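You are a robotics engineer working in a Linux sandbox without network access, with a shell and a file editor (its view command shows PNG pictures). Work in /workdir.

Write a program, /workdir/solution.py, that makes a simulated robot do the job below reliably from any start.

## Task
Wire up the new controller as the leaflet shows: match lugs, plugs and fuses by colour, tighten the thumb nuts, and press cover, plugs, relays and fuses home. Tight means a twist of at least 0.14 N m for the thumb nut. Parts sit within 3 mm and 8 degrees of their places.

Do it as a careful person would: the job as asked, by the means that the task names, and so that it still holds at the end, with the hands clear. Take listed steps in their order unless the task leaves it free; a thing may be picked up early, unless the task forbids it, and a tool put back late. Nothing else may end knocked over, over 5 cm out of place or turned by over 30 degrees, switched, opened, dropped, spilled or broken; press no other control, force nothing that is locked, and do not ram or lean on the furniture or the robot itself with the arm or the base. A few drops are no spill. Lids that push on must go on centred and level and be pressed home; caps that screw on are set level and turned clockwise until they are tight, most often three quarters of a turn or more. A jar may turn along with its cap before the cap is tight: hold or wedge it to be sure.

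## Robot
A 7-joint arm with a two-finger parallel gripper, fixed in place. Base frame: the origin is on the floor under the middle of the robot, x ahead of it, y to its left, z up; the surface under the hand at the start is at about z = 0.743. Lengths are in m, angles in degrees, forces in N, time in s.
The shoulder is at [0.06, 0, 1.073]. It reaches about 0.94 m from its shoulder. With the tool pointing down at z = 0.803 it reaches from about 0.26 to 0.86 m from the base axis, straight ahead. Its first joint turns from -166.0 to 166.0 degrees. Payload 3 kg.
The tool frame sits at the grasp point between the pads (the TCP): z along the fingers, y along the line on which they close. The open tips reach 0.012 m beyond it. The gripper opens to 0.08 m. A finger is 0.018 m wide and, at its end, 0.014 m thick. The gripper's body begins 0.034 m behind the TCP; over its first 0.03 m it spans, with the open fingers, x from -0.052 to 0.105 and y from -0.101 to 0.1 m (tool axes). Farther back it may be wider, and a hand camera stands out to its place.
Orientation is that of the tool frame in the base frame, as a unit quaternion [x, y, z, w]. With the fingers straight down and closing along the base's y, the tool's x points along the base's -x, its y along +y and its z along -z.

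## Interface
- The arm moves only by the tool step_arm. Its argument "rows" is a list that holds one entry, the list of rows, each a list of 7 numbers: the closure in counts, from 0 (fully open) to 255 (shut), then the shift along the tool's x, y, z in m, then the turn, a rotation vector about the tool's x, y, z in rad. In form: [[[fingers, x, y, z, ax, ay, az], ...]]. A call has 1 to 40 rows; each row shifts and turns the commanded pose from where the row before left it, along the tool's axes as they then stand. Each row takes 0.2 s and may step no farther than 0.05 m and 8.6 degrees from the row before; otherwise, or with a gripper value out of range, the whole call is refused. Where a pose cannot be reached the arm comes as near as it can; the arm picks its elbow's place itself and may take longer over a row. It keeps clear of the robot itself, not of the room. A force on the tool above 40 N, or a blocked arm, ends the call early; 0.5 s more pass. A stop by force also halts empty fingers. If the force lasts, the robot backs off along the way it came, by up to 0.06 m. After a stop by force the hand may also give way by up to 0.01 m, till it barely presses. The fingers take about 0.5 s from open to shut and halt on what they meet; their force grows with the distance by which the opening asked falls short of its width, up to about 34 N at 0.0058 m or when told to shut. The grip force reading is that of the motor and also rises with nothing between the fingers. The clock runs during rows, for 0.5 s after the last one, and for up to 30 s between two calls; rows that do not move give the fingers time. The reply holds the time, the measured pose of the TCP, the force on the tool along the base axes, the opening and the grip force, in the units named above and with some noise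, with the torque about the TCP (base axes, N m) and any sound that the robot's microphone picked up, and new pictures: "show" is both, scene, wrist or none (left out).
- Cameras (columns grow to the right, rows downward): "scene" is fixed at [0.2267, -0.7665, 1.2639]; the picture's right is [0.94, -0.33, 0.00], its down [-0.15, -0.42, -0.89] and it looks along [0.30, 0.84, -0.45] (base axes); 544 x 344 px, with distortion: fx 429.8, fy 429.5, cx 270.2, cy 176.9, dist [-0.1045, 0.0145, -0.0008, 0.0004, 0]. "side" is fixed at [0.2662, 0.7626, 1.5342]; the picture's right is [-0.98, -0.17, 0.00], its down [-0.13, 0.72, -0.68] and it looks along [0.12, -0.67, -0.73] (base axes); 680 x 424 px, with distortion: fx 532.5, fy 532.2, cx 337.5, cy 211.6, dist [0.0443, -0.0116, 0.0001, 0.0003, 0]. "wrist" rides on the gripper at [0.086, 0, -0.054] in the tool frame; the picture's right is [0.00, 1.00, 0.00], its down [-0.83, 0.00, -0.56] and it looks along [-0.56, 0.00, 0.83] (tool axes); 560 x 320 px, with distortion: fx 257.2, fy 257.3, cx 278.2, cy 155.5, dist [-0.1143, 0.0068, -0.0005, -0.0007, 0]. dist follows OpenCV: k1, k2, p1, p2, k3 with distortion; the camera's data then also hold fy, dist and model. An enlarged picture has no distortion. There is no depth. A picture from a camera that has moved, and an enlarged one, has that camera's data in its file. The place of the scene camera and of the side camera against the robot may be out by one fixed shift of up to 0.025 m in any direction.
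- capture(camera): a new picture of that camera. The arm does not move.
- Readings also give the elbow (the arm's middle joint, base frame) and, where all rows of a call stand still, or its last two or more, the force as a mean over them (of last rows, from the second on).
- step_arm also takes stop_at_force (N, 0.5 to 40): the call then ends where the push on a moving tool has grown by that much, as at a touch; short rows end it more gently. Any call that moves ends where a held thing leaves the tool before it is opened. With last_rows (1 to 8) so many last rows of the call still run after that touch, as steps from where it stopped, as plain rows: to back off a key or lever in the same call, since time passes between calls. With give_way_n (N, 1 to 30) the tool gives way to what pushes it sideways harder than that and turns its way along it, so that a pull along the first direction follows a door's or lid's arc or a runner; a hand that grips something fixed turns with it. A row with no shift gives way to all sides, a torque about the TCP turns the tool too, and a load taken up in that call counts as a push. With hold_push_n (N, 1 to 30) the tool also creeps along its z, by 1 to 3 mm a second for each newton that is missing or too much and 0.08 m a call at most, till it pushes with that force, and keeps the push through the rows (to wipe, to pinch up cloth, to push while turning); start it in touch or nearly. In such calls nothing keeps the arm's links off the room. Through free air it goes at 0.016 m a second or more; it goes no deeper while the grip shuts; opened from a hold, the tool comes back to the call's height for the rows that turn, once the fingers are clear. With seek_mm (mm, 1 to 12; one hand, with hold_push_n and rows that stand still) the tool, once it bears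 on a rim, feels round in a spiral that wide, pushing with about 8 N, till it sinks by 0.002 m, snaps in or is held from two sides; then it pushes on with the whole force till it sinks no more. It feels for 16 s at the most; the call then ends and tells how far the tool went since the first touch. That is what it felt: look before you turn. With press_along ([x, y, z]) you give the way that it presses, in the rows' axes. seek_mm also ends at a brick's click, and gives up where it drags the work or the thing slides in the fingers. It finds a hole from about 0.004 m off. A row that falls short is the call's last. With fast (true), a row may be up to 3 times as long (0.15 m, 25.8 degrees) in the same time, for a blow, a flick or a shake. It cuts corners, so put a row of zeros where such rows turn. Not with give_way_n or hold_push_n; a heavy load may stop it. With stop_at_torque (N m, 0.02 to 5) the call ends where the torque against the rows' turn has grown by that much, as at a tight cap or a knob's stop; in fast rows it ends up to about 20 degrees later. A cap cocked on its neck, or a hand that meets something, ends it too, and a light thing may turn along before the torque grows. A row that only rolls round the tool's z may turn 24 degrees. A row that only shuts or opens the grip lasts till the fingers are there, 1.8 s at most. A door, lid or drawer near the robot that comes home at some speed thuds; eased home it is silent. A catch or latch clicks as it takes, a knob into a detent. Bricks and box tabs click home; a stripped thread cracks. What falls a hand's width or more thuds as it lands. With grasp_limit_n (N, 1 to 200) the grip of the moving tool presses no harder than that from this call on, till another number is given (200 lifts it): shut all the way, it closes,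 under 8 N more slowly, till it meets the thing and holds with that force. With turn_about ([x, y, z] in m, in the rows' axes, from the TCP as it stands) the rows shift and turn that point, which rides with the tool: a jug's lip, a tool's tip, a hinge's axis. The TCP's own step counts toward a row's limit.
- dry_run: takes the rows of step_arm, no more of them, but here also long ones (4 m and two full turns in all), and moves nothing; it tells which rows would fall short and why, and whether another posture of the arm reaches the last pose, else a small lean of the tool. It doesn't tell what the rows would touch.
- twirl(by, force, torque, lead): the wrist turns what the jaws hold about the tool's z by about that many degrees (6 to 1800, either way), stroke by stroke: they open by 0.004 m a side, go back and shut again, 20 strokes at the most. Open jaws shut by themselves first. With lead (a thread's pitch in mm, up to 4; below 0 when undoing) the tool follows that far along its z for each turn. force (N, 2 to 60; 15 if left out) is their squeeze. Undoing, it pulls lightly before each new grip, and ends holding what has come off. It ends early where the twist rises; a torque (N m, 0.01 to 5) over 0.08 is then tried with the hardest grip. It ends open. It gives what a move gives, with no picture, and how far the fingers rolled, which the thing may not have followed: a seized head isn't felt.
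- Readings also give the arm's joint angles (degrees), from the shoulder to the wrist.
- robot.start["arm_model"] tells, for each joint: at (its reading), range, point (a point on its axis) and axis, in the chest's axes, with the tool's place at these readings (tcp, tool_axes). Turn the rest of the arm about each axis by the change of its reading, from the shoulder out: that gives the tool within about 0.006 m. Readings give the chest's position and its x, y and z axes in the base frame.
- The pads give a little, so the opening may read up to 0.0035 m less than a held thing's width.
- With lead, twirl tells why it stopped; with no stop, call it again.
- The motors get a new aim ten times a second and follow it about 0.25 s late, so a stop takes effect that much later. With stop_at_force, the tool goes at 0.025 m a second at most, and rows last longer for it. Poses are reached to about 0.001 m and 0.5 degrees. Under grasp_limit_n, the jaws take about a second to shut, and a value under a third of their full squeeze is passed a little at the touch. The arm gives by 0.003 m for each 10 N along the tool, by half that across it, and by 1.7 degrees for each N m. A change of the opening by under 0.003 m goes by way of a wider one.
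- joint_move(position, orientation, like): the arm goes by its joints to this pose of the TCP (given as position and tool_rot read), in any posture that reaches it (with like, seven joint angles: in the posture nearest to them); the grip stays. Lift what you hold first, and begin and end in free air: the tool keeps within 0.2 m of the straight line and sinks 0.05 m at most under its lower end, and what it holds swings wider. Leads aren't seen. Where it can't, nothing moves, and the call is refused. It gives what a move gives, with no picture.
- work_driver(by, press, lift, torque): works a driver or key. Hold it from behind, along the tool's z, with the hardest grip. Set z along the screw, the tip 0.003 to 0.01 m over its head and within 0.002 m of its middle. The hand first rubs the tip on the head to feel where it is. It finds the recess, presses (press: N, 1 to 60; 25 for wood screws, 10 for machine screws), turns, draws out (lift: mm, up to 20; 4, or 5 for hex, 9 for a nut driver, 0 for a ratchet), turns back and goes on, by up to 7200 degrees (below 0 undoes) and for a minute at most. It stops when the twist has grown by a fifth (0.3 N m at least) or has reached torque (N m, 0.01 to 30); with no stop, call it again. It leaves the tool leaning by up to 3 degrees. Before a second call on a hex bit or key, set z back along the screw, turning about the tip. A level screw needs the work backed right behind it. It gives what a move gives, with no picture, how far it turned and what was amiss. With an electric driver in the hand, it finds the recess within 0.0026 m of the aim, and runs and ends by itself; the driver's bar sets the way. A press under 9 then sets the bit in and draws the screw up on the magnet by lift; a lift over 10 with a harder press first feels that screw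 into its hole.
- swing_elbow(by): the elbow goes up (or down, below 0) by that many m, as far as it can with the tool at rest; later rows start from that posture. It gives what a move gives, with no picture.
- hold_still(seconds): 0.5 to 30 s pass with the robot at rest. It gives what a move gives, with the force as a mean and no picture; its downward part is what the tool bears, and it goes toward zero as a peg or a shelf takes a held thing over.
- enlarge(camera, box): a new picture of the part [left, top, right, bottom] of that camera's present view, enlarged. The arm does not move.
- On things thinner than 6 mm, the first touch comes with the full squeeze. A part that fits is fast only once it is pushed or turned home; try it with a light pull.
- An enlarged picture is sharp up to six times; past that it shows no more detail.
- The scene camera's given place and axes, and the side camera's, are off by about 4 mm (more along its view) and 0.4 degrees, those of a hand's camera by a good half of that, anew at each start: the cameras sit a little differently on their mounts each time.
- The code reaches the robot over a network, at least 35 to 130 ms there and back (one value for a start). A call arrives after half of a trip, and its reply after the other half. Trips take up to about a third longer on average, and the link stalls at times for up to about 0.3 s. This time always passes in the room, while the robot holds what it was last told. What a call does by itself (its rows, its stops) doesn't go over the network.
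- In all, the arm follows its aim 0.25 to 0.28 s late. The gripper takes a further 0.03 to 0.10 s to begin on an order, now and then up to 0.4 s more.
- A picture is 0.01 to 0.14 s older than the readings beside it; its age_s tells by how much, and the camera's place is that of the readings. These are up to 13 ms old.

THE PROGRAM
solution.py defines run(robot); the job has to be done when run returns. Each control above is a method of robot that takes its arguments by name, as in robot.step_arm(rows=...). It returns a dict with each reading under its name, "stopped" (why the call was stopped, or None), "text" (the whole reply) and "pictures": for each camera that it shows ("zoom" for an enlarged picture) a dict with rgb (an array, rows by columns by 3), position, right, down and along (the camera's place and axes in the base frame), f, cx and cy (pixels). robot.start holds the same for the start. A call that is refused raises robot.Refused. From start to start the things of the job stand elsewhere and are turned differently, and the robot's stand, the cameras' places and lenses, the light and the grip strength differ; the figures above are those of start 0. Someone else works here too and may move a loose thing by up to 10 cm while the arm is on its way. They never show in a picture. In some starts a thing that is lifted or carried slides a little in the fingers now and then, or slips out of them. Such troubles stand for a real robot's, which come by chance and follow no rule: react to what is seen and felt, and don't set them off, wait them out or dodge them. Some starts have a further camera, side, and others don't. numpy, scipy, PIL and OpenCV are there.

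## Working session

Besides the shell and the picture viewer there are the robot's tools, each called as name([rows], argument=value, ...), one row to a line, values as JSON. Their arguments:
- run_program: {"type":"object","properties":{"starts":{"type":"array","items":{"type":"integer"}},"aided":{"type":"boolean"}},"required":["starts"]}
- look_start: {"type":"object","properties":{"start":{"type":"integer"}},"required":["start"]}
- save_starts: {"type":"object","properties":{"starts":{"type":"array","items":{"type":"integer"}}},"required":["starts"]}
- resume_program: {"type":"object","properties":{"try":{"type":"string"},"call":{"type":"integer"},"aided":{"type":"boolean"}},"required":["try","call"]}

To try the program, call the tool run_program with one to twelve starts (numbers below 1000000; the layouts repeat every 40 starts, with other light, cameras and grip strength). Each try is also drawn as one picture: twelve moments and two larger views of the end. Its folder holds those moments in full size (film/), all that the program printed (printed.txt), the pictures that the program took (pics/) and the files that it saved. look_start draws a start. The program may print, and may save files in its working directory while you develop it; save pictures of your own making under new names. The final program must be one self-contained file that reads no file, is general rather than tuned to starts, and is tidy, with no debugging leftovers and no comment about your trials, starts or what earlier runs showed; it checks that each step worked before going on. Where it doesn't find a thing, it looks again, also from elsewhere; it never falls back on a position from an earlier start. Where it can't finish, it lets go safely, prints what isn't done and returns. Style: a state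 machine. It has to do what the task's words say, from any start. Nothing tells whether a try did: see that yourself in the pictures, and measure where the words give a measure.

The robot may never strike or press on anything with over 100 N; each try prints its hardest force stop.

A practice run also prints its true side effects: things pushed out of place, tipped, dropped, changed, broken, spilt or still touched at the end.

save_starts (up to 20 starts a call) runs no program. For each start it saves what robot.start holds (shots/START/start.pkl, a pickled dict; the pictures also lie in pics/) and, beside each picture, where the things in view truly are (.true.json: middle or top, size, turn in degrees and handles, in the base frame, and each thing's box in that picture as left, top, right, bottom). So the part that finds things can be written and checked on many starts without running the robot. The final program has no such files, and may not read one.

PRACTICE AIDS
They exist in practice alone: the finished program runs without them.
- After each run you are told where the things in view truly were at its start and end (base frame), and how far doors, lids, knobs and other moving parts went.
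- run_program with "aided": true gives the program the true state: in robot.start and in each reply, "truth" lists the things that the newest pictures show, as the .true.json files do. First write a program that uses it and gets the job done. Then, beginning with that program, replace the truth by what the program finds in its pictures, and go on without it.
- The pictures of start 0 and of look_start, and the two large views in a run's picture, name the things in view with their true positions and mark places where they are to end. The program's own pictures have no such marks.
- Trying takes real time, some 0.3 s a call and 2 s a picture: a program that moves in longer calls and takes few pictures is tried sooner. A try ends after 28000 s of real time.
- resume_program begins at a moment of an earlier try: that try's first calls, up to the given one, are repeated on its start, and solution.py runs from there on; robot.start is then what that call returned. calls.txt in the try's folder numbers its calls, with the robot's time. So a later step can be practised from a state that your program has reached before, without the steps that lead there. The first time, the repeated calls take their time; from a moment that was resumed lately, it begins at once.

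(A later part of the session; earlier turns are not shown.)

```bash
cd /workdir && cat src/00_head.py src/10_geom.py src/15_model.py src/16_parts.py
```

```text
"""Wires up the controller: lugs, thumb nuts, cover, plugs, relays and fuses.

Lengths are in millimetres and angles in degrees; metres appear only where the
robot is called. Poses are 4 x 4 matrices. The board frame has its origin on the
board under the middle stud, x towards the controller and y towards the red stud.
"""
import itertools

import cv2
import numpy as np
from scipy.spatial import ConvexHull
from scipy.spatial.transform import Rotation
# --------------------------------------------------------------------------- poses

X, Y, Z = np.eye(3)


def unit(v):
    v = np.asarray(v, float)
    return v / (np.linalg.norm(v, axis=-1, keepdims=True) + 1e-12)


def norm(v):
    return float(np.linalg.norm(v))


def shift(*offset):
    pose = np.eye(4)
    pose[:3, 3] = np.ravel(offset)
    return pose


def turn(axis, degrees):
    pose = np.eye(4)
    pose[:3, :3] = Rotation.from_rotvec(np.radians(degrees) * np.asarray(axis, float)).as_matrix()
    return pose


def twist(v):
    """The pose for a shift v[:3] and a rotation vector v[3:]."""
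    return shift(v[:3]) @ turn(v[3:], 1.0)


def untwist(pose):
    return np.r_[pose[:3, 3], Rotation.from_matrix(pose[:3, :3]).as_rotvec(degrees=True)]


def inverse(pose):
    out = np.eye(4)
    out[:3, :3] = pose[:3, :3].T
    out[:3, 3] = -pose[:3, :3].T @ pose[:3, 3]
    return out


def apply(pose, points):
    return np.asarray(points, float) @ pose[:3, :3].T + pose[:3, 3]


def placed(pose, position):
    out = pose.copy()
    out[:3, 3] = position
    return out


def frame(position, x_axis, z_axis):
    z_axis = unit(z_axis)
    y_axis = unit(np.cross(z_axis, x_axis))
    pose = shift(position)
    pose[:3, :3] = np.column_stack([np.cross(y_axis, z_axis), y_axis, z_axis])
    return pose


def blend(a, b, share):
    rotation = untwist(inverse(a) @ b)[3:]
    return placed(a @ turn(rotation, share), a[:3, 3] + share * (b[:3, 3] - a[:3, 3]))


def gap(a, b):
    """Distance and angle between two poses."""
    v = untwist(inverse(a) @ b)
    return norm(v[:3]), norm(v[3:])


def heading(v):
    return float(np.degrees(np.arctan2(v[1], v[0])))


def wrap(degrees):
    return (degrees + 180.0) % 360.0 - 180.0


def angle_between(a, b):
    return float(np.degrees(np.arccos(np.clip(unit(a) @ unit(b), -1, 1))))


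# --------------------------------------------------------------------------- shapes

class Solid:
    """A convex body. Its edges count in a picture where they are sharp or form its outline."""

    def __init__(self, corners, colour=None, traced=True):
        hull = ConvexHull(np.asarray(corners, float))
        self.corners = hull.points[hull.vertices]
        self.planes = np.unique(np.round(hull.equations, 5), axis=0)
        self.colour = colour
        self.edges = []
        for face, others in enumerate(hull.neighbors if traced else []):
            for k, other in enumerate(others):
                n1, n2 = hull.equations[face, :3], hull.equations[other, :3]
                if other > face and n1 @ n2 < 0.9999:
                    self.edges.append((*hull.points[np.delete(hull.simplices[face], k)], n1, n2))

    def depth(self, points):
        """About how far outside the points lie; below zero they are inside."""
        return (points @ self.planes[:, :3].T + self.planes[:, 3]).max(axis=1)

    def hides(self, points, eye, grow=-0.05):
        near = points @ self.planes[:, :3].T + self.planes[:, 3] - grow
        rate = (eye - points) @ self.planes[:, :3].T
        cross = -near / np.where(np.abs(rate) < 1e-9, 1e-9, rate)
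        enter = np.where(rate < -1e-9, cross, 0.0).max(axis=1)
        leave = np.where(rate < -1e-9, 1.0, cross).min(axis=1)
        return np.maximum(enter, 0.0) < np.minimum(leave, 1.0)


def span(extent):
    return (-extent / 2, extent / 2) if np.isscalar(extent) else extent


def box(x, y, z, colour=None, bevel=0.0, at=(0, 0, 0), traced=True):
    """A box from three extents, each a centred length or a pair of limits."""
    limits = np.array([span(x), span(y), span(z)], float) + [bevel, -bevel]
    signs = np.array(list(itertools.product((-1, 1), repeat=3)))
    corners = np.array(list(itertools.product(*limits)))
    if bevel:
        fan = unit([v for v in itertools.product((0, 1), repeat=3) if any(v)])
        corners = (corners[:, None] + bevel * signs[:, None] * fan).reshape(-1, 3)
    return Solid(corners + at, colour, traced)


def circle(radius, z, count=24):
    angles = np.arange(count) * 2 * np.pi / count
    return np.column_stack([radius * np.cos(angles), radius * np.sin(angles), np.full(count, float(z))])


def rectangle(x, y, z):
    (x0, x1), (y0, y1) = span(x), span(y)
    return np.array([(x0, y0, z), (x1, y0, z), (x1, y1, z), (x0, y1, z)], float)


def cylinder(radius, z, colour=None, at=(0, 0, 0), traced=True):
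    return Solid(np.vstack([circle(radius, h, 24 if traced else 10) for h in z]) + at, colour, traced)


class Shape:
    """Solids, with outlines drawn on their upper faces, as points along all their edges."""

    def __init__(self, solids, outlines=(), spacing=1.2):
        self.solids = list(solids)
        self.corners = np.vstack([s.corners for s in self.solids])
        edges = [(*e, e[2] @ e[3] < 0.5, k) for k, s in enumerate(self.solids) for e in s.edges]
        for loop in outlines:
            edges += [(a, b, Z, Z, True, -1) for a, b in zip(loop, np.roll(loop, 1, axis=0))]
        rows = []
        for a, b, n1, n2, sharp, owner in edges:
            count = int(norm(b - a) / spacing + 0.4)
            rows += [np.r_[a + (b - a) * (i + 0.5) / count, unit(b - a), n1, n2, sharp, owner]
                     for i in range(count)]
        table = np.array(rows).reshape(-1, 14)
        self.points, self.tangents, self.n1, self.n2 = (table[:, i:i + 3] for i in (0, 3, 6, 9))
        self.sharp, self.owner = table[:, 12] > 0, table[:, 13].astype(int)

    def hides(self, points, eye, grow=-0.05):
        hidden = np.zeros(len(points), bool)
        for solid in self.solids:
            hidden |= solid.hides(points, eye, grow)
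        return hidden

    def depth(self, points):
        return np.min([s.depth(points) for s in self.solids], axis=0)

    def visible(self, view, pose, screens=()):
        """Indices of the edge points that the view shows."""
        eye = apply(inverse(pose), view.eye)
        sight = unit(eye - self.points)
        f1, f2 = (sight * self.n1).sum(axis=1), (sight * self.n2).sum(axis=1)
        shown = ((f1 > 0) != (f2 > 0)) | (self.sharp & (np.minimum(f1, f2) > 0.08))
        index = np.flatnonzero(shown & view.shows(apply(pose, self.points), 3))
        index = index[~self.hides(self.points[index], eye)]
        for shape, place in [*screens, *view.screens]:
            local = inverse(place)
            index = index[~shape.hides(apply(local @ pose, self.points[index]), apply(local, view.eye), 0.3)]
        return index
# --------------------------------------------------------------------------- the board and the hand

SURFACE_HEIGHT = 743.0
TABLE = -3.0
STUDS = {"black": -84.0, "blue": -42.0, "green": 0.0, "yellow": 42.0, "red": 84.0}
PLUG_SOCKETS = {"purple": -224.0, "orange": -186.0, "white": -148.0}
RELAY_SOCKETS = [(-40.0, -158.0, 22.0), (-40.0, -215.0, 22.0)]
FUSE_HOLDERS = {"green": (10.0, -270.0, 18.0), "orange": (-40.0, -270.0, 18.0)}
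RELAY_NESTS = [(-5.0, 262.0, 13.0), (-5.0, 319.0, 13.0)]
FUSE_NESTS = [(-5.0, 170.0, 13.0), (-5.0, 212.0, 13.0)]
STUD_TOP = 27.0
RING_SEAT = 17.3

BOARD = Shape(
    [box(35.8, 15.9, (8, 30), "yellow", at=(0, y, 0)) for y in (-113, 113)]
    + [box((39.1, 57), 22.9, (6.7, 24), c, at=(0, y, 0)) for c, y in PLUG_SOCKETS.items()]
    + [box(34, 32, (-22, 0), "blue", at=p) for p in RELAY_SOCKETS]
    + [box(13.7, 31.7, (-18, 0), "black", at=p) for p in FUSE_HOLDERS.values()]
    + [box(50, 244, (0, 8), "yellow", traced=False), box((16, 40), 208, (0, 12.5), "yellow", traced=False),
       box((-74, -56), (-131, 82), (0, 19), "black", traced=False),
       box((178, 350), (-63, 23), (0, 40), "black", traced=False)]
    + [box(50, 2.2, (8, 24), "yellow", at=(0, y, 0), traced=False) for y in (-63, -21, 21, 63)]
    + [box((-58, -14), 12, (10, 22), c, at=(0, y, 0), traced=False) for c, y in STUDS.items()]
    + [cylinder(8, (8, RING_SEAT), "metal", at=(0, y, 0), traced=False) for y in STUDS.values()]
    + [cylinder(2.5, (8, STUD_TOP), "metal", at=(0, y, 0), traced=False) for y in STUDS.values()]
    + [box((24, 39), 8, (0, 19), "black", at=(0, y, 0), traced=False) for y in PLUG_SOCKETS.values()]
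    + [box((39, 56), 22, (0, 6.7), "black", at=(0, y, 0), traced=False) for y in PLUG_SOCKETS.values()],
    [rectangle(18, 27.9, 12.65) + (29, y, 0) for c, y in STUDS.items() if c != "yellow"]
    + [rectangle(24, 40, 0.1) + (x, y, 0) for x, y, _ in FUSE_HOLDERS.values()],
    spacing=2.0)

TRAY = Shape([box((-30, 20), (150, 344), (TABLE, -1), traced=False)]
             + [box(32, 14, (-14, 0), at=p, traced=False) for p in FUSE_NESTS]
             + [box(32, 30, (-14, 0), at=p, traced=False) for p in RELAY_NESTS])

# Coloured spots by which the board is first made out: colour, x, y, weight.
LANDMARKS = (
    [("blue", x + dx, y + dy, 1) for x, y, _ in RELAY_SOCKETS for dx in (-8, 8) for dy in (-8, 8)]
    + [("yellow", x, y, 1) for x in (-15, 15) for y in (-113, -63, -21, 21, 63, 113)]
    + [(c, x, y, 1) for c, y in STUDS.items() if c != "black" for x in (-28, 29)]
    + [(c, x, y, 1) for c, y in PLUG_SOCKETS.items() if c != "white" for x in (44, 52)]
    + [("grey", x, y, 1) for x in (-105, 85) for y in (-240, -160, -80, 0)])

DOWN = turn(Y, 180)
CAMERA = shift(85.55, 0, -54.1) @ turn(Y, -34.23) @ turn(Z, 90)


def finger_shape(side):
    def section(z, half_width, inner, outer):
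        return [(x, side * y, z) for x in (-half_width, half_width) for y in (inner, outer)]

    return Shape([Solid(section(12.2, 8.8, 0, 13.5) + section(-6.3, 8.8, 0, 14.5)),
                  Solid(section(-6.3, 8.8, 7, 14.5) + section(-36, 10.5, 12, 26.5), traced=False)])


FINGERS = {side: finger_shape(side) for side in (-1, 1)}


def fingers_at(pose, opening):
    return [(shape, pose @ shift(0, side * opening / 2, 0)) for side, shape in FINGERS.items()]
# --------------------------------------------------------------------------- the loose parts

def moved_solid(solid, pose):
    return Solid(apply(pose, solid.corners), solid.colour, bool(solid.edges))


def strain_relief(x, colour):
    return Solid(apply(shift(x, 0, 0) @ turn(Y, -90), np.vstack([circle(3.6, 0, 8), circle(2.5, 6, 8)])), colour, False)


# Lug: origin in the middle of the sleeve, x towards the ring.
RING = np.array([27.0, 0.0, 0.0])
LUG = Shape([box(26, 11, 11, "own", bevel=1.8), cylinder(7.7, (-1, 1), "metal", at=RING),
             box((13, 21), 7.8, 2, "metal"), strain_relief(-13, "own")],
            [circle(3.4, 1) + RING], spacing=0.9)

# Plug: origin in the middle of the body, x towards the nose.
PLUG = Shape([box(22, 20, 13, "own", bevel=1.0), box((9, 21), 15, 8, "own", bevel=1.0), strain_relief(-11, "black")],
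             spacing=0.9)

# Thumb nut: origin in the middle of its foot.
NUT = Shape([cylinder(10.0, (6, 19.5), "black"), cylinder(6.0, (0, 6), "metal", traced=False)], spacing=0.9)

# Cover: origin in the middle of its top, x along it.
COVER = Shape([box(242, 44, (-2.5, 0), "own", bevel=0.8), box(202, 42, (-17, -2.5), "own", traced=False)]
              + [box(16, 36, (-17, -2.5), "own", at=(x, 0, 0), traced=False) for x in (-113, 113)]
              + [box(5, 22, (-24, -17), "own", at=(x, 0, 0), traced=False) for x in (-113, 113)], spacing=2.5)

# Relay: origin in the middle of the case, pins down, x towards the pin that stands crosswise.
RELAY = Shape([box(30, 28, (-11.5, 14), "black", bevel=1.2), box(30.6, 28.6, (-14, -11.5), "black"),
               box(0.8, 6.3, (-25.5, -14), "metal", at=(8.6, 0, 0), traced=False)]
              + [box(6.3, 0.8, (-25.5, -14), "metal", at=p, traced=False) for p in ((-8.6, 0, 0), (0, 8.6, 0), (0, -8.6, 0))])

# Fuse: origin in the middle of the body, blades down, x along its width.
FUSE = Shape([box(29, 8, (-11, 9), "own", bevel=0.8), box(30, 9, (9, 11), "own", bevel=0.5)]
             + [box(8, 0.8, (-23, -11), "metal", at=(x, 0, 0), traced=False) for x in (-8, 8)], spacing=0.9)
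```

```bash
cd /workdir && cat src/20_view.py src/25_colour.py
```

```text
# --------------------------------------------------------------------------- pictures

class Mount:
    """How a camera really sits, compared with the place that the robot gives for it."""

    def __init__(self):
        self.error = np.eye(4)
        self.scale = 1.0
        self.to_work = np.eye(4)
        self.cast = np.ones(3, np.float32)


class View:
    """A picture without distortion, with its camera."""

    def __init__(self, picture, mount, screens=()):
        self.f = float(picture["f"])
        self.centre = np.array([picture["cx"], picture["cy"]], float)
        rgb = np.ascontiguousarray(picture["rgb"])
        if picture.get("dist") is not None:
            wanted = np.array([[self.f, 0, self.centre[0]], [0, self.f, self.centre[1]], [0, 0, 1]])
            given = wanted.copy()
            given[1, 1] = picture.get("fy", self.f)
            rgb = cv2.undistort(rgb, given, np.asarray(picture["dist"], float), None, wanted)
        self.rgb = rgb.astype(np.float32)
        self.size = np.array(rgb.shape[1::-1])
        self.given = frame(1000 * np.asarray(picture["position"]), picture["right"], picture["along"])
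        self.mount = mount
        self.screens = list(screens)
        self.maps = {}

    @property
    def pose(self):
        return self.mount.to_work @ self.given @ self.mount.error

    @property
    def eye(self):
        return self.pose[:3, 3]

    def project(self, points):
        local = apply(inverse(self.pose), points)
        return self.f * self.mount.scale * local[..., :2] / np.maximum(local[..., 2:], 1.0) + self.centre

    def shows(self, points, margin=0):
        pixels = self.project(points)
        return ((pixels >= margin) & (pixels <= self.size - 1 - margin)).all(axis=-1)

    def rays(self, pixels):
        flat = (np.asarray(pixels, float) - self.centre) / (self.f * self.mount.scale)
        return unit(np.concatenate([flat, np.ones_like(flat[..., :1])], axis=-1) @ self.pose[:3, :3].T)

    def at_height(self, pixels, z):
        rays = self.rays(pixels)
        return self.eye + rays * (z - self.eye[2]) / rays[..., 2:]

    def pixels_per_mm(self, point):
        return self.f / norm(self.eye - point)

    def sample(self, pixels, image=None):
        pixels = np.asarray(pixels, np.float32)
        return cv2.remap(self.rgb if image is None else image, pixels[..., 0], pixels[..., 1],
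                         cv2.INTER_LINEAR, borderMode=cv2.BORDER_REPLICATE)


class EdgeMatch:
    """The picture's edges that lie nearest to those of a shape, within a reach in pixels."""

    def __init__(self, view, shape, pose, reach, screens=()):
        self.view = view
        self.index = shape.visible(view, pose, screens)
        self.points = shape.points[self.index]
        pixels = view.project(apply(pose, self.points))
        along = unit(view.project(apply(pose, self.points + 0.1 * shape.tangents[self.index])) - pixels)
        self.normals = along[:, ::-1] * (1, -1)
        self.found, self.weight = pixels, np.zeros(len(pixels))
        if not len(pixels):
            return
        step = max(0.5, reach / 16)
        offsets = np.arange(-reach - 3 * step, reach + 3.5 * step, step)
        line = pixels[:, None] + offsets[:, None] * self.normals[:, None]
        profile = np.sqrt(np.mean([view.sample(line + s * along[:, None]) for s in (-2, -1, 0, 1, 2)], axis=0) + 8)
        slope = np.linalg.norm(profile[:, 4:] + profile[:, 3:-1] - profile[:, 1:-3] - profile[:, :-4], axis=2)
        offsets = offsets[3:-3]
        left, middle, right = slope[:, :-2], slope[:, 1:-1], slope[:, 2:]
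        score = np.sqrt(middle) * (middle >= left) * (middle > right) * np.exp(-0.8 * (offsets / reach) ** 2)
        best = (np.arange(len(pixels)), score.argmax(axis=1))
        bend = np.maximum(2 * middle[best] - left[best] - right[best], 1e-6)
        offset = offsets[best[1]] + step * np.clip(0.5 * (right[best] - left[best]) / bend, -0.5, 0.5)
        self.found = pixels + offset[:, None] * self.normals
        self.weight = np.clip((middle[best] - 0.5) / 2.0, 0, 1) * (score[best] > 0)

    def errors(self, pose):
        return ((self.view.project(apply(pose, self.points)) - self.found) * self.normals).sum(axis=1)


def robust_step(errors, count, weight, spread, prior=None):
    """Least squares with outliers over `count` small changes. prior(change) gives further, plain errors."""
    def linear(function):
        base = function(np.zeros(count))
        return base, np.column_stack([(function(0.01 * e) - base) / 0.01 for e in np.eye(count)])

    base, slope = linear(errors)
    held, held_slope = linear(prior or (lambda change: 0.01 * change))
    change = np.zeros(count)
    for width in (4, 2.5, 1.5, 1, 1):
        w = weight / (1 + ((base + slope @ change) / (width * spread)) ** 2) ** 2 / (4 * spread ** 2)
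        change = -np.linalg.solve((slope.T * w) @ slope + held_slope.T @ held_slope + 1e-6 * np.eye(count),
                                  (slope.T * w) @ base + held_slope.T @ held)
    return change


def agreement(matches, pose, within):
    """The share of the edge points at which the pictures have an edge within so many millimetres."""
    good = [(np.abs(m.errors(pose)) < max(1.0, within * m.view.pixels_per_mm(pose[:3, 3]))) & (m.weight > 0.15)
            for m in matches]
    return float(np.mean(np.concatenate(good))) if sum(map(len, good)) >= 15 else 0.0


def fit(shape, guess, views, slack, reaches=(2.0, 1.4, 0.9, 0.6, 0.45), axes=np.eye(4), screens=()):
    """Moves the shape from the guess until its edges lie on those of the views. Gives pose and agreement.

    slack: how far the guess may be off, along and about the three `axes`.
    """
    pivot = placed(axes, guess[:3, 3])
    offset, matches = np.zeros(6), []

    def moved(change):
        return pivot @ twist(offset + change) @ inverse(pivot) @ guess

    for reach in reaches:
        pose = moved(0)
        pixels = [max(2.0, reach * view.pixels_per_mm(pose[:3, 3])) for view in views]
        matches = [EdgeMatch(view, shape, pose, r, screens) for view, r in zip(views, pixels)]
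        offset = offset + robust_step(lambda c: np.concatenate([m.errors(moved(c)) for m in matches]), 6,
                                      np.concatenate([m.weight for m in matches]), max(pixels) / 4,
                                      lambda c: (offset + c) / slack)
    return moved(0), agreement(matches, moved(0), 0.25)


def slide(shape, pose, view, reach):
    """Shifts the shape across the view, by up to `reach` pixels, to where most of its edges meet one."""
    index = shape.visible(view, pose)
    if len(index) < 10:
        return pose
    points = apply(pose, shape.points[index])
    pixels = view.project(points)
    normals = unit(view.project(points + 0.1 * shape.tangents[index] @ pose[:3, :3].T) - pixels)[:, ::-1] * (1, -1)
    steps = np.array(list(itertools.product(np.linspace(-reach, reach, 31), repeat=2)))
    image = np.sqrt(cv2.GaussianBlur(view.rgb, (0, 0), 1.0) + 8)
    inner, outer = (view.sample(pixels + steps[:, None] + side * normals, image) for side in (-1.5, 1.5))
    best = steps[np.minimum(np.linalg.norm(inner - outer, axis=2), 2.0).mean(axis=1).argmax()]
    middle = points.mean(axis=0)
    return shift(view.eye + view.rays(view.project(middle) + best) * norm(middle - view.eye) - middle) @ pose
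# --------------------------------------------------------------------------- colours

# Middle of the hue, half its range and the least saturation.
HUES = {"red": (357, 12, 0.42), "orange": (24, 12, 0.52), "yellow": (52, 13, 0.35),
        "green": (148, 28, 0.3), "blue": (222, 20, 0.38), "purple": (272, 22, 0.33)}


def ramp(values, zero, one):
    return np.clip((values - zero) / (one - zero), 0, 1).astype(np.float32)


def grey_balance(rgb):
    """The camera's colour cast, from the grey surfaces that fill most of a wide picture."""
    pixels = rgb.reshape(-1, 3)[::7]
    pixels = pixels[(pixels.min(axis=1) > 50) & (pixels.max(axis=1) < 245)]
    tint = pixels / pixels.mean(axis=1, keepdims=True)
    grey = np.ptp(tint, axis=1) < 0.3
    if grey.sum() < 100:
        return np.ones(3, np.float32)
    light = pixels[:, 1] >= np.median(pixels[grey, 1])
    return np.median(tint[grey & light], axis=0).astype(np.float32)


def colour_map(view, colour):
    """For each pixel of the view, from 0 to 1, how well it matches the colour."""
    if colour not in view.maps:
        balanced = cv2.GaussianBlur(view.rgb / view.mount.cast, (0, 0), 0.6) / np.float32(255)
        hue, saturation, value = cv2.split(cv2.cvtColor(balanced, cv2.COLOR_RGB2HSV))
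        if colour in HUES:
            middle, half, least = HUES[colour]
            match = (ramp(np.abs(wrap(hue - middle)), half + 3, half - 3)
                     * ramp(saturation, least - 0.08, least + 0.08) * ramp(value * saturation, 0.06, 0.12))
        else:
            plain = saturation < 0.25
            level = np.percentile(value[plain], 70) if plain.mean() > 0.05 else 0.7
            match = {"grey": lambda: ramp(saturation, 0.3, 0.2),
                     "black": lambda: ramp(value / level, 0.66, 0.5) * ramp(value * saturation, 0.14, 0.09),
                     "white": lambda: ramp(value / level, 1.06, 1.14) * ramp(saturation, 0.25, 0.15)}[colour]()
        view.maps[colour] = match
    return view.maps[colour]


class Plan:
    """A level grid of points, on which pictures are laid out as if seen from above."""

    def __init__(self, middle, reach, cell):
        self.cell = cell
        gx, gy = np.meshgrid(*[np.arange(-reach, reach, cell)] * 2)
        self.points = np.dstack([gx, gy, 0 * gx]) + middle

    def lay(self, view, image):
        return view.sample(view.project(self.points), image) * view.shows(self.points)

    def match(self, view, marks, yaws, count=1, apart=14.0):
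        """The best level poses for a pattern of (colour, x, y, weight) marks, each with its score up to 1."""
        pad = int(max(np.hypot(x, y) for _, x, y, _ in marks) / self.cell) + 2
        rows, columns = self.points.shape[:2]
        maps = {c: np.pad(cv2.GaussianBlur(self.lay(view, colour_map(view, c)), (0, 0), 1.0), pad)
                for c in {mark[0] for mark in marks}}
        best, best_yaw = np.full((rows, columns), -1e9, np.float32), np.zeros((rows, columns))
        for yaw in yaws:
            total = np.zeros((rows, columns), np.float32)
            offsets = np.rint(apply(turn(Z, yaw), [(x, y, 0) for _, x, y, _ in marks]) / self.cell).astype(int) + pad
            for (colour, _, _, weight), (i, j, _) in zip(marks, offsets):
                total += np.float32(weight) * maps[colour][j:j + rows, i:i + columns]
            best_yaw[total > best] = yaw
            best = np.maximum(best, total)
        best /= sum(max(0, mark[3]) for mark in marks)
        found = []
        for _ in range(count):
            peak = np.unravel_index(best.argmax(), best.shape)
            found.append((shift(self.points[peak]) @ turn(Z, best_yaw[peak]), float(best[peak])))
            cv2.circle(best, (int(peak[1]), int(peak[0])), int(apart / self.cell), -1.0, -1)
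        return found
```

```bash
cd /workdir && cat src/30_arm.py src/40_site.py dev/boot.py dev/tracer.py dev/lib.py dev/build.py
```

```text
# --------------------------------------------------------------------------- the arm

class Setback(Exception):
    """A step did not work out; the state machine decides what follows."""


def hand_pose(position, yaw, lean=0.0):
    """Fingers down, the camera on the side opposite to the heading `yaw`; a lean lifts the camera."""
    return shift(position) @ turn(Z, yaw) @ turn(Y, lean) @ DOWN


def lifted(pose, by):
    return shift(0, 0, by) @ pose


def at_least(pose, height):
    return lifted(pose, max(0.0, height - pose[2, 3]))


class Linkage:
    """The arm's joints, to tell beforehand how comfortably a pose is reached."""

    def __init__(self, start):
        model = start["arm_model"]
        axes, tool = np.array(start["chest axes"]), np.array(model["tool_axes"])
        chest = frame(1000 * np.array(start["chest position"]), axes[0], axes[2])
        self.points = apply(chest, 1000 * np.array(model["point"]))
        self.axes = unit(np.array(model["axis"]) @ chest[:3, :3].T)
        self.tool = chest @ frame(1000 * np.array(model["tcp"]), tool[0], tool[2])
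        self.rest, self.limits = np.array(model["at"]), np.array(model["range"])

    def forward(self, joints):
        turns = Rotation.from_rotvec(self.axes * np.radians(joints - self.rest)[:, None]).as_matrix()
        rotation, offset, points, axes = np.eye(3), np.zeros(3), [], []
        for point, axis, step in zip(self.points, self.axes, turns):
            points.append(rotation @ point + offset)
            axes.append(rotation @ axis)
            rotation = rotation @ step
            offset = points[-1] - rotation @ point
        tip = rotation @ self.tool[:3, 3] + offset
        return tip, rotation @ self.tool[:3, :3], np.hstack([np.cross(axes, tip - points) / 300, axes]).T

    def margin(self, pose, roll):
        """Degrees left to the nearest joint limit at this pose in the base frame; below 0 if out of reach."""
        joints = np.array([heading(pose[:3, 3]), 25.0, 0.0, 115.0, 0.0, 45.0, -roll])
        freedom = np.array([1, 1, 0.3, 1, 1, 1, 1])
        for _ in range(25):
            tip, rotation, slope = self.forward(joints)
            error = np.r_[(pose[:3, 3] - tip) / 300, Rotation.from_matrix(pose[:3, :3] @ rotation.T).as_rotvec()]
            if norm(error) < 0.002:
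                room = np.minimum(joints - self.limits[:, 0], self.limits[:, 1] - joints)
                return float(min(room.min(), joints[3] - 30))
            slope = slope * freedom
            step = np.degrees(freedom * (slope.T @ np.linalg.solve(slope @ slope.T + 1e-3 * np.eye(6), error)))
            joints += step * min(1.0, 20 / np.abs(step).max())
        return -90.0


class Arm:
    """Moves the hand and takes its pictures, in the board frame."""

    TRAVEL_HEIGHT = 95.0

    def __init__(self, robot):
        self.robot = robot
        self.mount = Mount()
        self.linkage = Linkage(robot.start)
        self.reply = robot.start
        self.opening = 80.0
        self.squeeze = None
        self.base_aim = self.base_pose
        self.lens = robot.start["pictures"]["wrist"]
        self.camera_offsets = [self.camera_offset(View(self.lens, self.mount))]

    # ---- readings

    @property
    def base_pose(self):
        pose = shift(1000 * np.array(self.reply["position"]))
        pose[:3, :3] = Rotation.from_quat(self.reply["tool_rot"]).as_matrix()
        return pose

    @property
    def pose(self):
        return self.mount.to_work @ self.base_pose

    @property
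    def aim(self):
        return self.mount.to_work @ self.base_aim

    @property
    def width(self):
        return 1000 * self.reply["width"]

    @property
    def force(self):
        return self.mount.to_work[:3, :3] @ self.reply["wrist_force"]

    @property
    def torque(self):
        return self.mount.to_work[:3, :3] @ self.reply["torque"]

    def bearing(self, point):
        """The heading from the robot to the point."""
        return heading(np.asarray(point)[:2] - self.mount.to_work[:2, 3])

    def attitude(self, pose):
        """The pose's lean, as a rotation vector, and its yaw, counted the way that the wrist can go."""
        lean = unit(np.cross(-Z, pose[:3, 2])) * angle_between(-Z, pose[:3, 2])
        middle = self.bearing(pose[:3, 3]) - self.linkage.limits[6].mean()
        return lean, middle + wrap(heading(-(turn(lean, -1) @ pose)[:3, 0]) - middle)

    def margin(self, pose):
        roll = self.attitude(pose)[1] - self.bearing(pose[:3, 3])
        return self.linkage.margin(inverse(self.mount.to_work) @ pose, roll)

    # ---- moves

    def take_reply(self, reply, aim=None):
        self.reply = reply
        self.base_aim = self.base_pose if aim is None or reply["stopped"] else inverse(self.mount.to_work) @ aim
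        return reply["stopped"]

    def follow(self, *poses, step=48.0, sweep=8.4, opening=None, squeeze=None, **options):
        """Goes through the poses in straight lines. Gives the reason if the robot stopped early."""
        if opening is not None:
            self.opening = float(np.clip(opening, 0, 80))
        if squeeze is not None and squeeze != self.squeeze:
            self.squeeze = options["grasp_limit_n"] = squeeze
        path = [self.aim]
        for pose in poses:
            begin = path[-1]
            distance, angle = gap(begin, pose)
            count = int(np.ceil(max(distance / step, angle / sweep, 1)))
            path += [blend(begin, pose, (i + 1) / count) for i in range(count)]
        moves = [untwist(inverse(a) @ b) for a, b in zip(path, path[1:])]
        closure = round(255 * (1 - self.opening / 80))
        rows = [[closure, *np.round(np.r_[m[:3] / 1000, np.radians(m[3:])], 7).tolist()] for m in moves]
        drifts = "hold_push_n" in options or "give_way_n" in options
        for first in range(0, len(rows), 40):
            part = rows[first:first + 40]
            if self.take_reply(self.robot.step_arm(rows=[part], **options), None if drifts else path[first + len(part)]):
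                break
        return self.reply["stopped"]

    def move(self, *poses, **options):
        stopped = self.follow(*poses, **options)
        if stopped:
            raise Setback(stopped)

    def stay(self, rows=1, **options):
        return self.follow(*[self.aim] * rows, **options)

    def travel(self, target, height=TRAVEL_HEIGHT, brisk=False, **options):
        """Goes up, across and down to the target, turning the wrist the way that its range allows."""
        begin, end = at_least(self.aim, height), at_least(target, height)
        (lean0, yaw0), (lean1, yaw1) = self.attitude(begin), self.attitude(end)
        if brisk:
            options.update(fast=True, step=80.0, sweep=17.0)
        count = int(np.ceil(max(gap(begin, end)[0] / (0.98 * options.get("step", 48.0)), 1,
                                np.hypot(yaw1 - yaw0, norm(lean1 - lean0)) / (0.9 * options.get("sweep", 8.4)))))
        way = [placed(turn(lean0 + s * (lean1 - lean0), 1) @ hand_pose(0 * Z, yaw0 + s * (yaw1 - yaw0)),
                      begin[:3, 3] + s * (end[:3, 3] - begin[:3, 3])) for s in np.arange(1, count + 1) / count]
        rise = [begin] if gap(self.aim, begin)[0] > 1 else []
        sink = [target] if gap(end, target)[0] > 0.01 else []
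        self.move(*rise, *way, *sink, target, **options)
        distance, angle = gap(self.pose, target)
        if distance > 6 or angle > 3:
            self.base_aim = self.base_pose
            raise Setback("the arm fell short of its goal")

    def settle(self, target, within=0.45, tries=3):
        """Corrects what is left between the measured pose and the target, sideways and in angle."""
        for _ in range(tries):
            if norm((self.pose - target)[:2, 3]) < within and gap(self.pose, target)[1] < 0.6:
                return
            self.move(target @ inverse(self.pose) @ self.aim)

    # ---- pictures

    def camera_offset(self, view):
        """How far the hand's place by the picture's data lies from its place by the last reading."""
        return (view.given @ inverse(CAMERA) - self.base_pose)[:3, 3]

    def viewpoint(self, point, yaw, lean, distance):
        """The hand's pose from which the camera sees the point, clear of the fingers."""
        pose = hand_pose(0 * Z, yaw, lean)
        return placed(pose, point - apply(pose @ CAMERA, distance * unit([0, -0.15, 1])))

    def look(self, point, field, exact=True):
        """An enlarged picture, about `field` wide at the point. An exact one is taken with the arm at rest."""
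        local = apply(inverse(self.pose @ CAMERA), point)
        flat = local[:2] / max(local[2], 1.0)
        k1 = 0.0 if self.lens.get("dist") is None else self.lens["dist"][0]
        middle = self.lens["f"] * flat * (1 + k1 * min(flat @ flat, 1.5)) + (self.lens["cx"], self.lens["cy"])
        size = np.array(self.lens["rgb"].shape[1::-1])
        half = size / 2 * np.clip(self.lens["f"] * field / norm(local) / size[0], 1 / 6, 1)
        middle = np.clip(middle, half, size - half)
        cut = np.rint(np.r_[middle - half, middle + half]).astype(int).tolist()
        restless = False
        for _ in range(3):
            if exact and restless:
                self.stay()
            picture = self.robot.enlarge(camera="wrist", box=cut)["pictures"]["zoom"]
            view = View(picture, self.mount, fingers_at(self.pose, self.width))
            offset = self.camera_offset(view)
            usual = np.median(self.camera_offsets, axis=0)
            self.camera_offsets.append(offset)
            restless = norm(offset - usual) > 0.6
            if not (exact and restless):
                break
        view.given[:3, 3] -= usual if restless else (usual + offset) / 2
        return view
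# --------------------------------------------------------------------------- finding the board

def spot_board(view, middle, reach):
    """The board's rough pose in the base frame, and the share of its landmarks that agree."""
    plan = Plan((middle[0], middle[1], SURFACE_HEIGHT + 16), reach, 4.0)
    pose, share = plan.match(view, LANDMARKS, np.arange(0, 360, 2.5))[0]
    return lifted(pose, -16), share


def rough_board_poses(arm):
    """Guesses at the board's pose: from the fixed cameras, then from the hand looking around."""
    for name, picture in arm.robot.start["pictures"].items():
        if name != "wrist":
            view = View(picture, Mount())
            view.mount.cast = grey_balance(view.rgb)
            yield spot_board(view, (0, 0), 1000)
    for bearing in (0, 45, 90, 0, -45, -90):
        arm.mount.to_work = shift(0, 0, -SURFACE_HEIGHT)
        spot = apply(turn(Z, bearing), (450, 0, 0))
        arm.travel(arm.viewpoint(spot, bearing, 25, 460), height=300)
        view = arm.look(spot, 1100, exact=False)
        arm.mount.to_work = np.eye(4)
        arm.mount.cast = grey_balance(view.rgb)
        yield spot_board(view, spot, 600)


def register_board(matches, mount, spread):
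    """Fits the board's pose and the camera's mount to the board's edges as matched in several views."""
    to_work, error, scale = mount.to_work, untwist(mount.error), mount.scale

    def errors(change):
        mount.to_work = twist([*change[:3], 0, 0, change[3]]) @ to_work
        mount.error, mount.scale = twist(error + change[4:10]), scale + change[10] / 100
        return np.concatenate([m.errors(np.eye(4)) for m in matches])

    def prior(change):
        return np.r_[(error + change[4:10]) / (1.0, 1.0, 1.5, 0.1, 0.1, 0.1), (100 * (scale - 1) + change[10]) / 0.1]

    errors(robust_step(errors, 11, np.concatenate([m.weight for m in matches]), spread, prior))


def match_board(view, point):
    """The board's edges in one view, found without trusting the camera's place to better than a few millimetres."""
    pose = slide(BOARD, np.eye(4), view, 7 * view.pixels_per_mm(point))
    pose, _ = fit(BOARD, pose, [view], (4, 4, 4, 0.3, 0.3, 1), (3.0, 2.0, 1.4, 1.0, 0.7))
    match = EdgeMatch(view, BOARD, pose, 2.5)
    match.weight *= np.abs(match.errors(pose)) < 1.2
    return match


def locate_board(arm, rough):
    """Looks at the board from several sides and sets the board frame. Tells whether the views agree."""
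    mount = arm.mount
    mount.to_work, mount.error, mount.scale = inverse(rough), np.eye(4), 1.0
    middle = np.array([0.0, -80.0, 15.0])
    outlook = arm.viewpoint(middle, 0, 30, 340)
    arm.travel(outlook, height=max(outlook[2, 3], arm.pose[2, 3]), brisk=True)
    wide = arm.look(middle, 520)
    mount.cast, mount.to_work = grey_balance(wide.rgb), np.eye(4)
    better, share = spot_board(wide, rough[:2, 3], 400)
    mount.to_work = inverse(better if share > 0.65 else rough)
    if share <= 0.65:
        return False
    matches = [match_board(wide, middle)]
    for point, yaw, lean, distance, field in (((10, 0, 15), 0, 45, 220, 260), ((12, 95, 20), -75, 0, 160, 140),
                                              ((5, -190, 20), 0, -8, 180, 190), ((5, -200, 20), 90, 0, 160, 160),
                                              ((12, 95, 20), 105, 30, 170, 140)):
        register_board(matches, mount, 5.0)
        pose = arm.viewpoint(np.array(point, float), yaw, lean, distance)
        if arm.margin(pose) > 3:
            arm.travel(pose, height=80, brisk=True)
            matches.append(match_board(arm.look(point, field), point))
    register_board(matches, mount, 5.0)
    for reach in (3, 2, 2):
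        matches = [EdgeMatch(m.view, BOARD, np.eye(4), reach) for m in matches]
        register_board(matches, mount, 0.5)
    return len(matches) > 3 and min(agreement([m], np.eye(4), 0.3) for m in matches) > 0.4
def boot(robot):
    arm=Arm(robot)
    for rough,q in rough_board_poses(arm):
        if q>0.6 and locate_board(arm,rough): break
    print('BOARD',untwist(inverse(arm.mount.to_work)),'ERR',untwist(arm.mount.error),arm.mount.scale,np.median(arm.camera_offsets,0))
    return arm
def ext(arm,cam,P,z=6):
    v=View(arm.robot.start['pictures'][cam],Mount()); v.mount.to_work=arm.mount.to_work
    c=v.project(np.array(P,float)); h=v.size/2/z; c=np.clip(c,h,v.size-h)
    arm.robot.enlarge(camera=cam,box=np.rint(np.r_[c-h,c+h]).astype(int).tolist())
import pickle,time,sys as _sys
np.set_printoptions(suppress=True,precision=2,linewidth=170)
LOG=open('log.pkl','wb'); NCALL=[0]; T0=time.time(); NV=[0]
_OUT=_sys.stdout; _sys.stdout=open('trace.txt','w',buffering=1)
class Counted:
    def __init__(s,r): s._r=r; s.start=r.start; s.Refused=r.Refused
    def __getattr__(s,n):
        f=getattr(s._r,n)
        def g(**kw):
            NCALL[0]+=1; s.kw={k:v for k,v in kw.items() if k!='rows'}; s.name=n
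            return f(**kw)
        return g
_init=Arm.__init__
def _i(self,robot): _init(self,Counted(robot))
Arm.__init__=_i
def _where():
    f=_sys._getframe(2); o=[]
    while f and len(o)<3:
        if f.f_code.co_name not in ('follow','move','stay','run','<module>','_run_code','_run_module_as_main','_l'): o.append(f.f_code.co_name)
        f=f.f_back
    return '<'.join(o)
_take=Arm.take_reply
STD=('clock','position','tool_rot','wrist_force','torque','width','finger_force','joint angles','elbow','chest ','joints allow','stops so far')
def _t(self,reply,aim=None):
    r=_take(self,reply,aim); lean,yaw=self.attitude(self.pose)
    ex=[l for l in reply['text'].split('\n') if not l.startswith(STD)]
    print(f"  #{NCALL[0]} t{reply['clock']:.0f} {_where()} p{np.round(self.pose[:3,3],1)} y{yaw:.0f} l{norm(lean):.0f} d{np.round((self.pose-self.aim)[:3,3],1)} F{np.round(self.force,1)} w{self.width:.1f}/{reply['finger_force']:.0f}",' | '.join(ex))
    pickle.dump(dict(kind='move',n=NCALL[0],reply={k:v for k,v in reply.items() if k!='pictures'},pose=self.pose,aim=self.aim,kw=self.robot.kw,opening=self.opening,mount=dict(self.mount.__dict__)),LOG); LOG.flush()
    return r
Arm.take_reply=_t
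_look=Arm.look
def _l(self,point,field,exact=True):
    v=_look(self,point,field,exact)
    print(f'  #{NCALL[0]} view {NV[0]} {_where()} at {np.round(point)}'); v.number=NV[0]; NV[0]+=1
    pickle.dump(dict(kind='view',n=NCALL[0],number=v.number,where=_where(),point=np.array(point),pose=self.pose,width=self.width,given=v.given,f=v.f,centre=v.centre,mount=dict(self.mount.__dict__),png=cv2.imencode('.jpg',v.rgb[:,:,::-1].astype(np.uint8),[cv2.IMWRITE_JPEG_QUALITY,98,cv2.IMWRITE_JPEG_SAMPLING_FACTOR,cv2.IMWRITE_JPEG_SAMPLING_FACTOR_444])[1].tobytes()),LOG); LOG.flush()
    return v
Arm.look=_l
import glob,json,sys,os
for f in sorted(glob.glob('/workdir/src/*.py')):
    exec(compile(open(f).read(),f,'exec'))
def load(f,mount,screens=()):
    j=json.load(open(f[:-3]+'json')); j['rgb']=cv2.imread(f)[:,:,::-1]
    v=View(j,mount,screens); v.name=f; return v
def draw(view,items,sc=2,rot=True,screens=()):
    im=cv2.resize(np.clip(view.rgb[:,:,::-1],0,255).astype(np.uint8),None,fx=sc,fy=sc,interpolation=cv2.INTER_CUBIC)
    for k,(shape,pose) in enumerate(items):
        i=shape.visible(view,pose,screens)
        for p in view.project(apply(pose,shape.points[i])):
            q=(p+0.5)*sc-0.5
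            cv2.circle(im,(int(q[0]*16),int(q[1]*16)),14,[(0,255,0),(255,255,0),(255,0,255)][k%3],-1,cv2.LINE_AA,4)
    return im[::-1,::-1].copy() if rot else im
def sheet(ims,cols,out='/tmp/m.png',labels=None):
    h=max(i.shape[0] for i in ims);w=max(i.shape[1] for i in ims)
    M=np.zeros(((len(ims)+cols-1)//cols*h,cols*w,3),np.uint8)
    for k,i in enumerate(ims):
        if i.ndim==2: i=cv2.cvtColor(i,cv2.COLOR_GRAY2BGR)
        i=np.ascontiguousarray(i)
        if labels:
            cv2.putText(i,str(labels[k]),(2,13),0,0.45,(0,0,0),3);cv2.putText(i,str(labels[k]),(2,13),0,0.45,(0,255,255),1)
        M[k//cols*h:k//cols*h+i.shape[0],k%cols*w:k%cols*w+i.shape[1]]=i
    cv2.imwrite(out,M)
import pickle
np.set_printoptions(suppress=True,precision=2,linewidth=170)
def rundir(n): return sorted(glob.glob(f'/workdir/runs/{int(n):03d}_*'))[0]
def readlog(d):
    if not isinstance(d,str) or d.isdigit(): d=rundir(d)
    L=[]
    with open(d+'/log.pkl','rb') as f:
        while True:
            try: L.append(pickle.load(f))
            except Exception: break
    return L
def logviews(d,last=True):
    L=readlog(d); m=Mount(); m.__dict__.update([e for e in L if 'mount' in e][-1]['mount']); out=[]
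    for e in L:
        if e['kind']=='view':
            G=e['given']
            v=View(dict(rgb=cv2.imdecode(np.frombuffer(e['png'],np.uint8),1)[:,:,::-1],f=e['f'],cx=e['centre'][0],cy=e['centre'][1],position=G[:3,3]/1000,right=G[:3,0],along=G[:3,2]),m,fingers_at(m.to_work@inverse(e['mount']['to_work'])@e['pose'],e['width']))
            v.e=e; out.append(v)
    return out
def bgr(v,sc=1,rot=True):
    im=v.rgb[:,:,::-1].astype(np.uint8)
    if sc!=1: im=cv2.resize(im,None,fx=sc,fy=sc,interpolation=cv2.INTER_AREA if sc<1 else cv2.INTER_CUBIC)
    return im[::-1,::-1].copy() if rot else im.copy()
"""build.py [extra ...]: solution.py = src/* (+ dev/trace.py and extras when given)"""
import glob,sys
parts=[open(f).read().strip('\n') for f in sorted(glob.glob('/workdir/src/*.py'))]
if len(sys.argv)>1:
    parts+=[open('/workdir/dev/tracer.py').read()]+[open(f).read() for f in sys.argv[1:] if f!='trace']
open('/workdir/solution.py','w').write('\n\n\n'.join(parts)+'\n')
```

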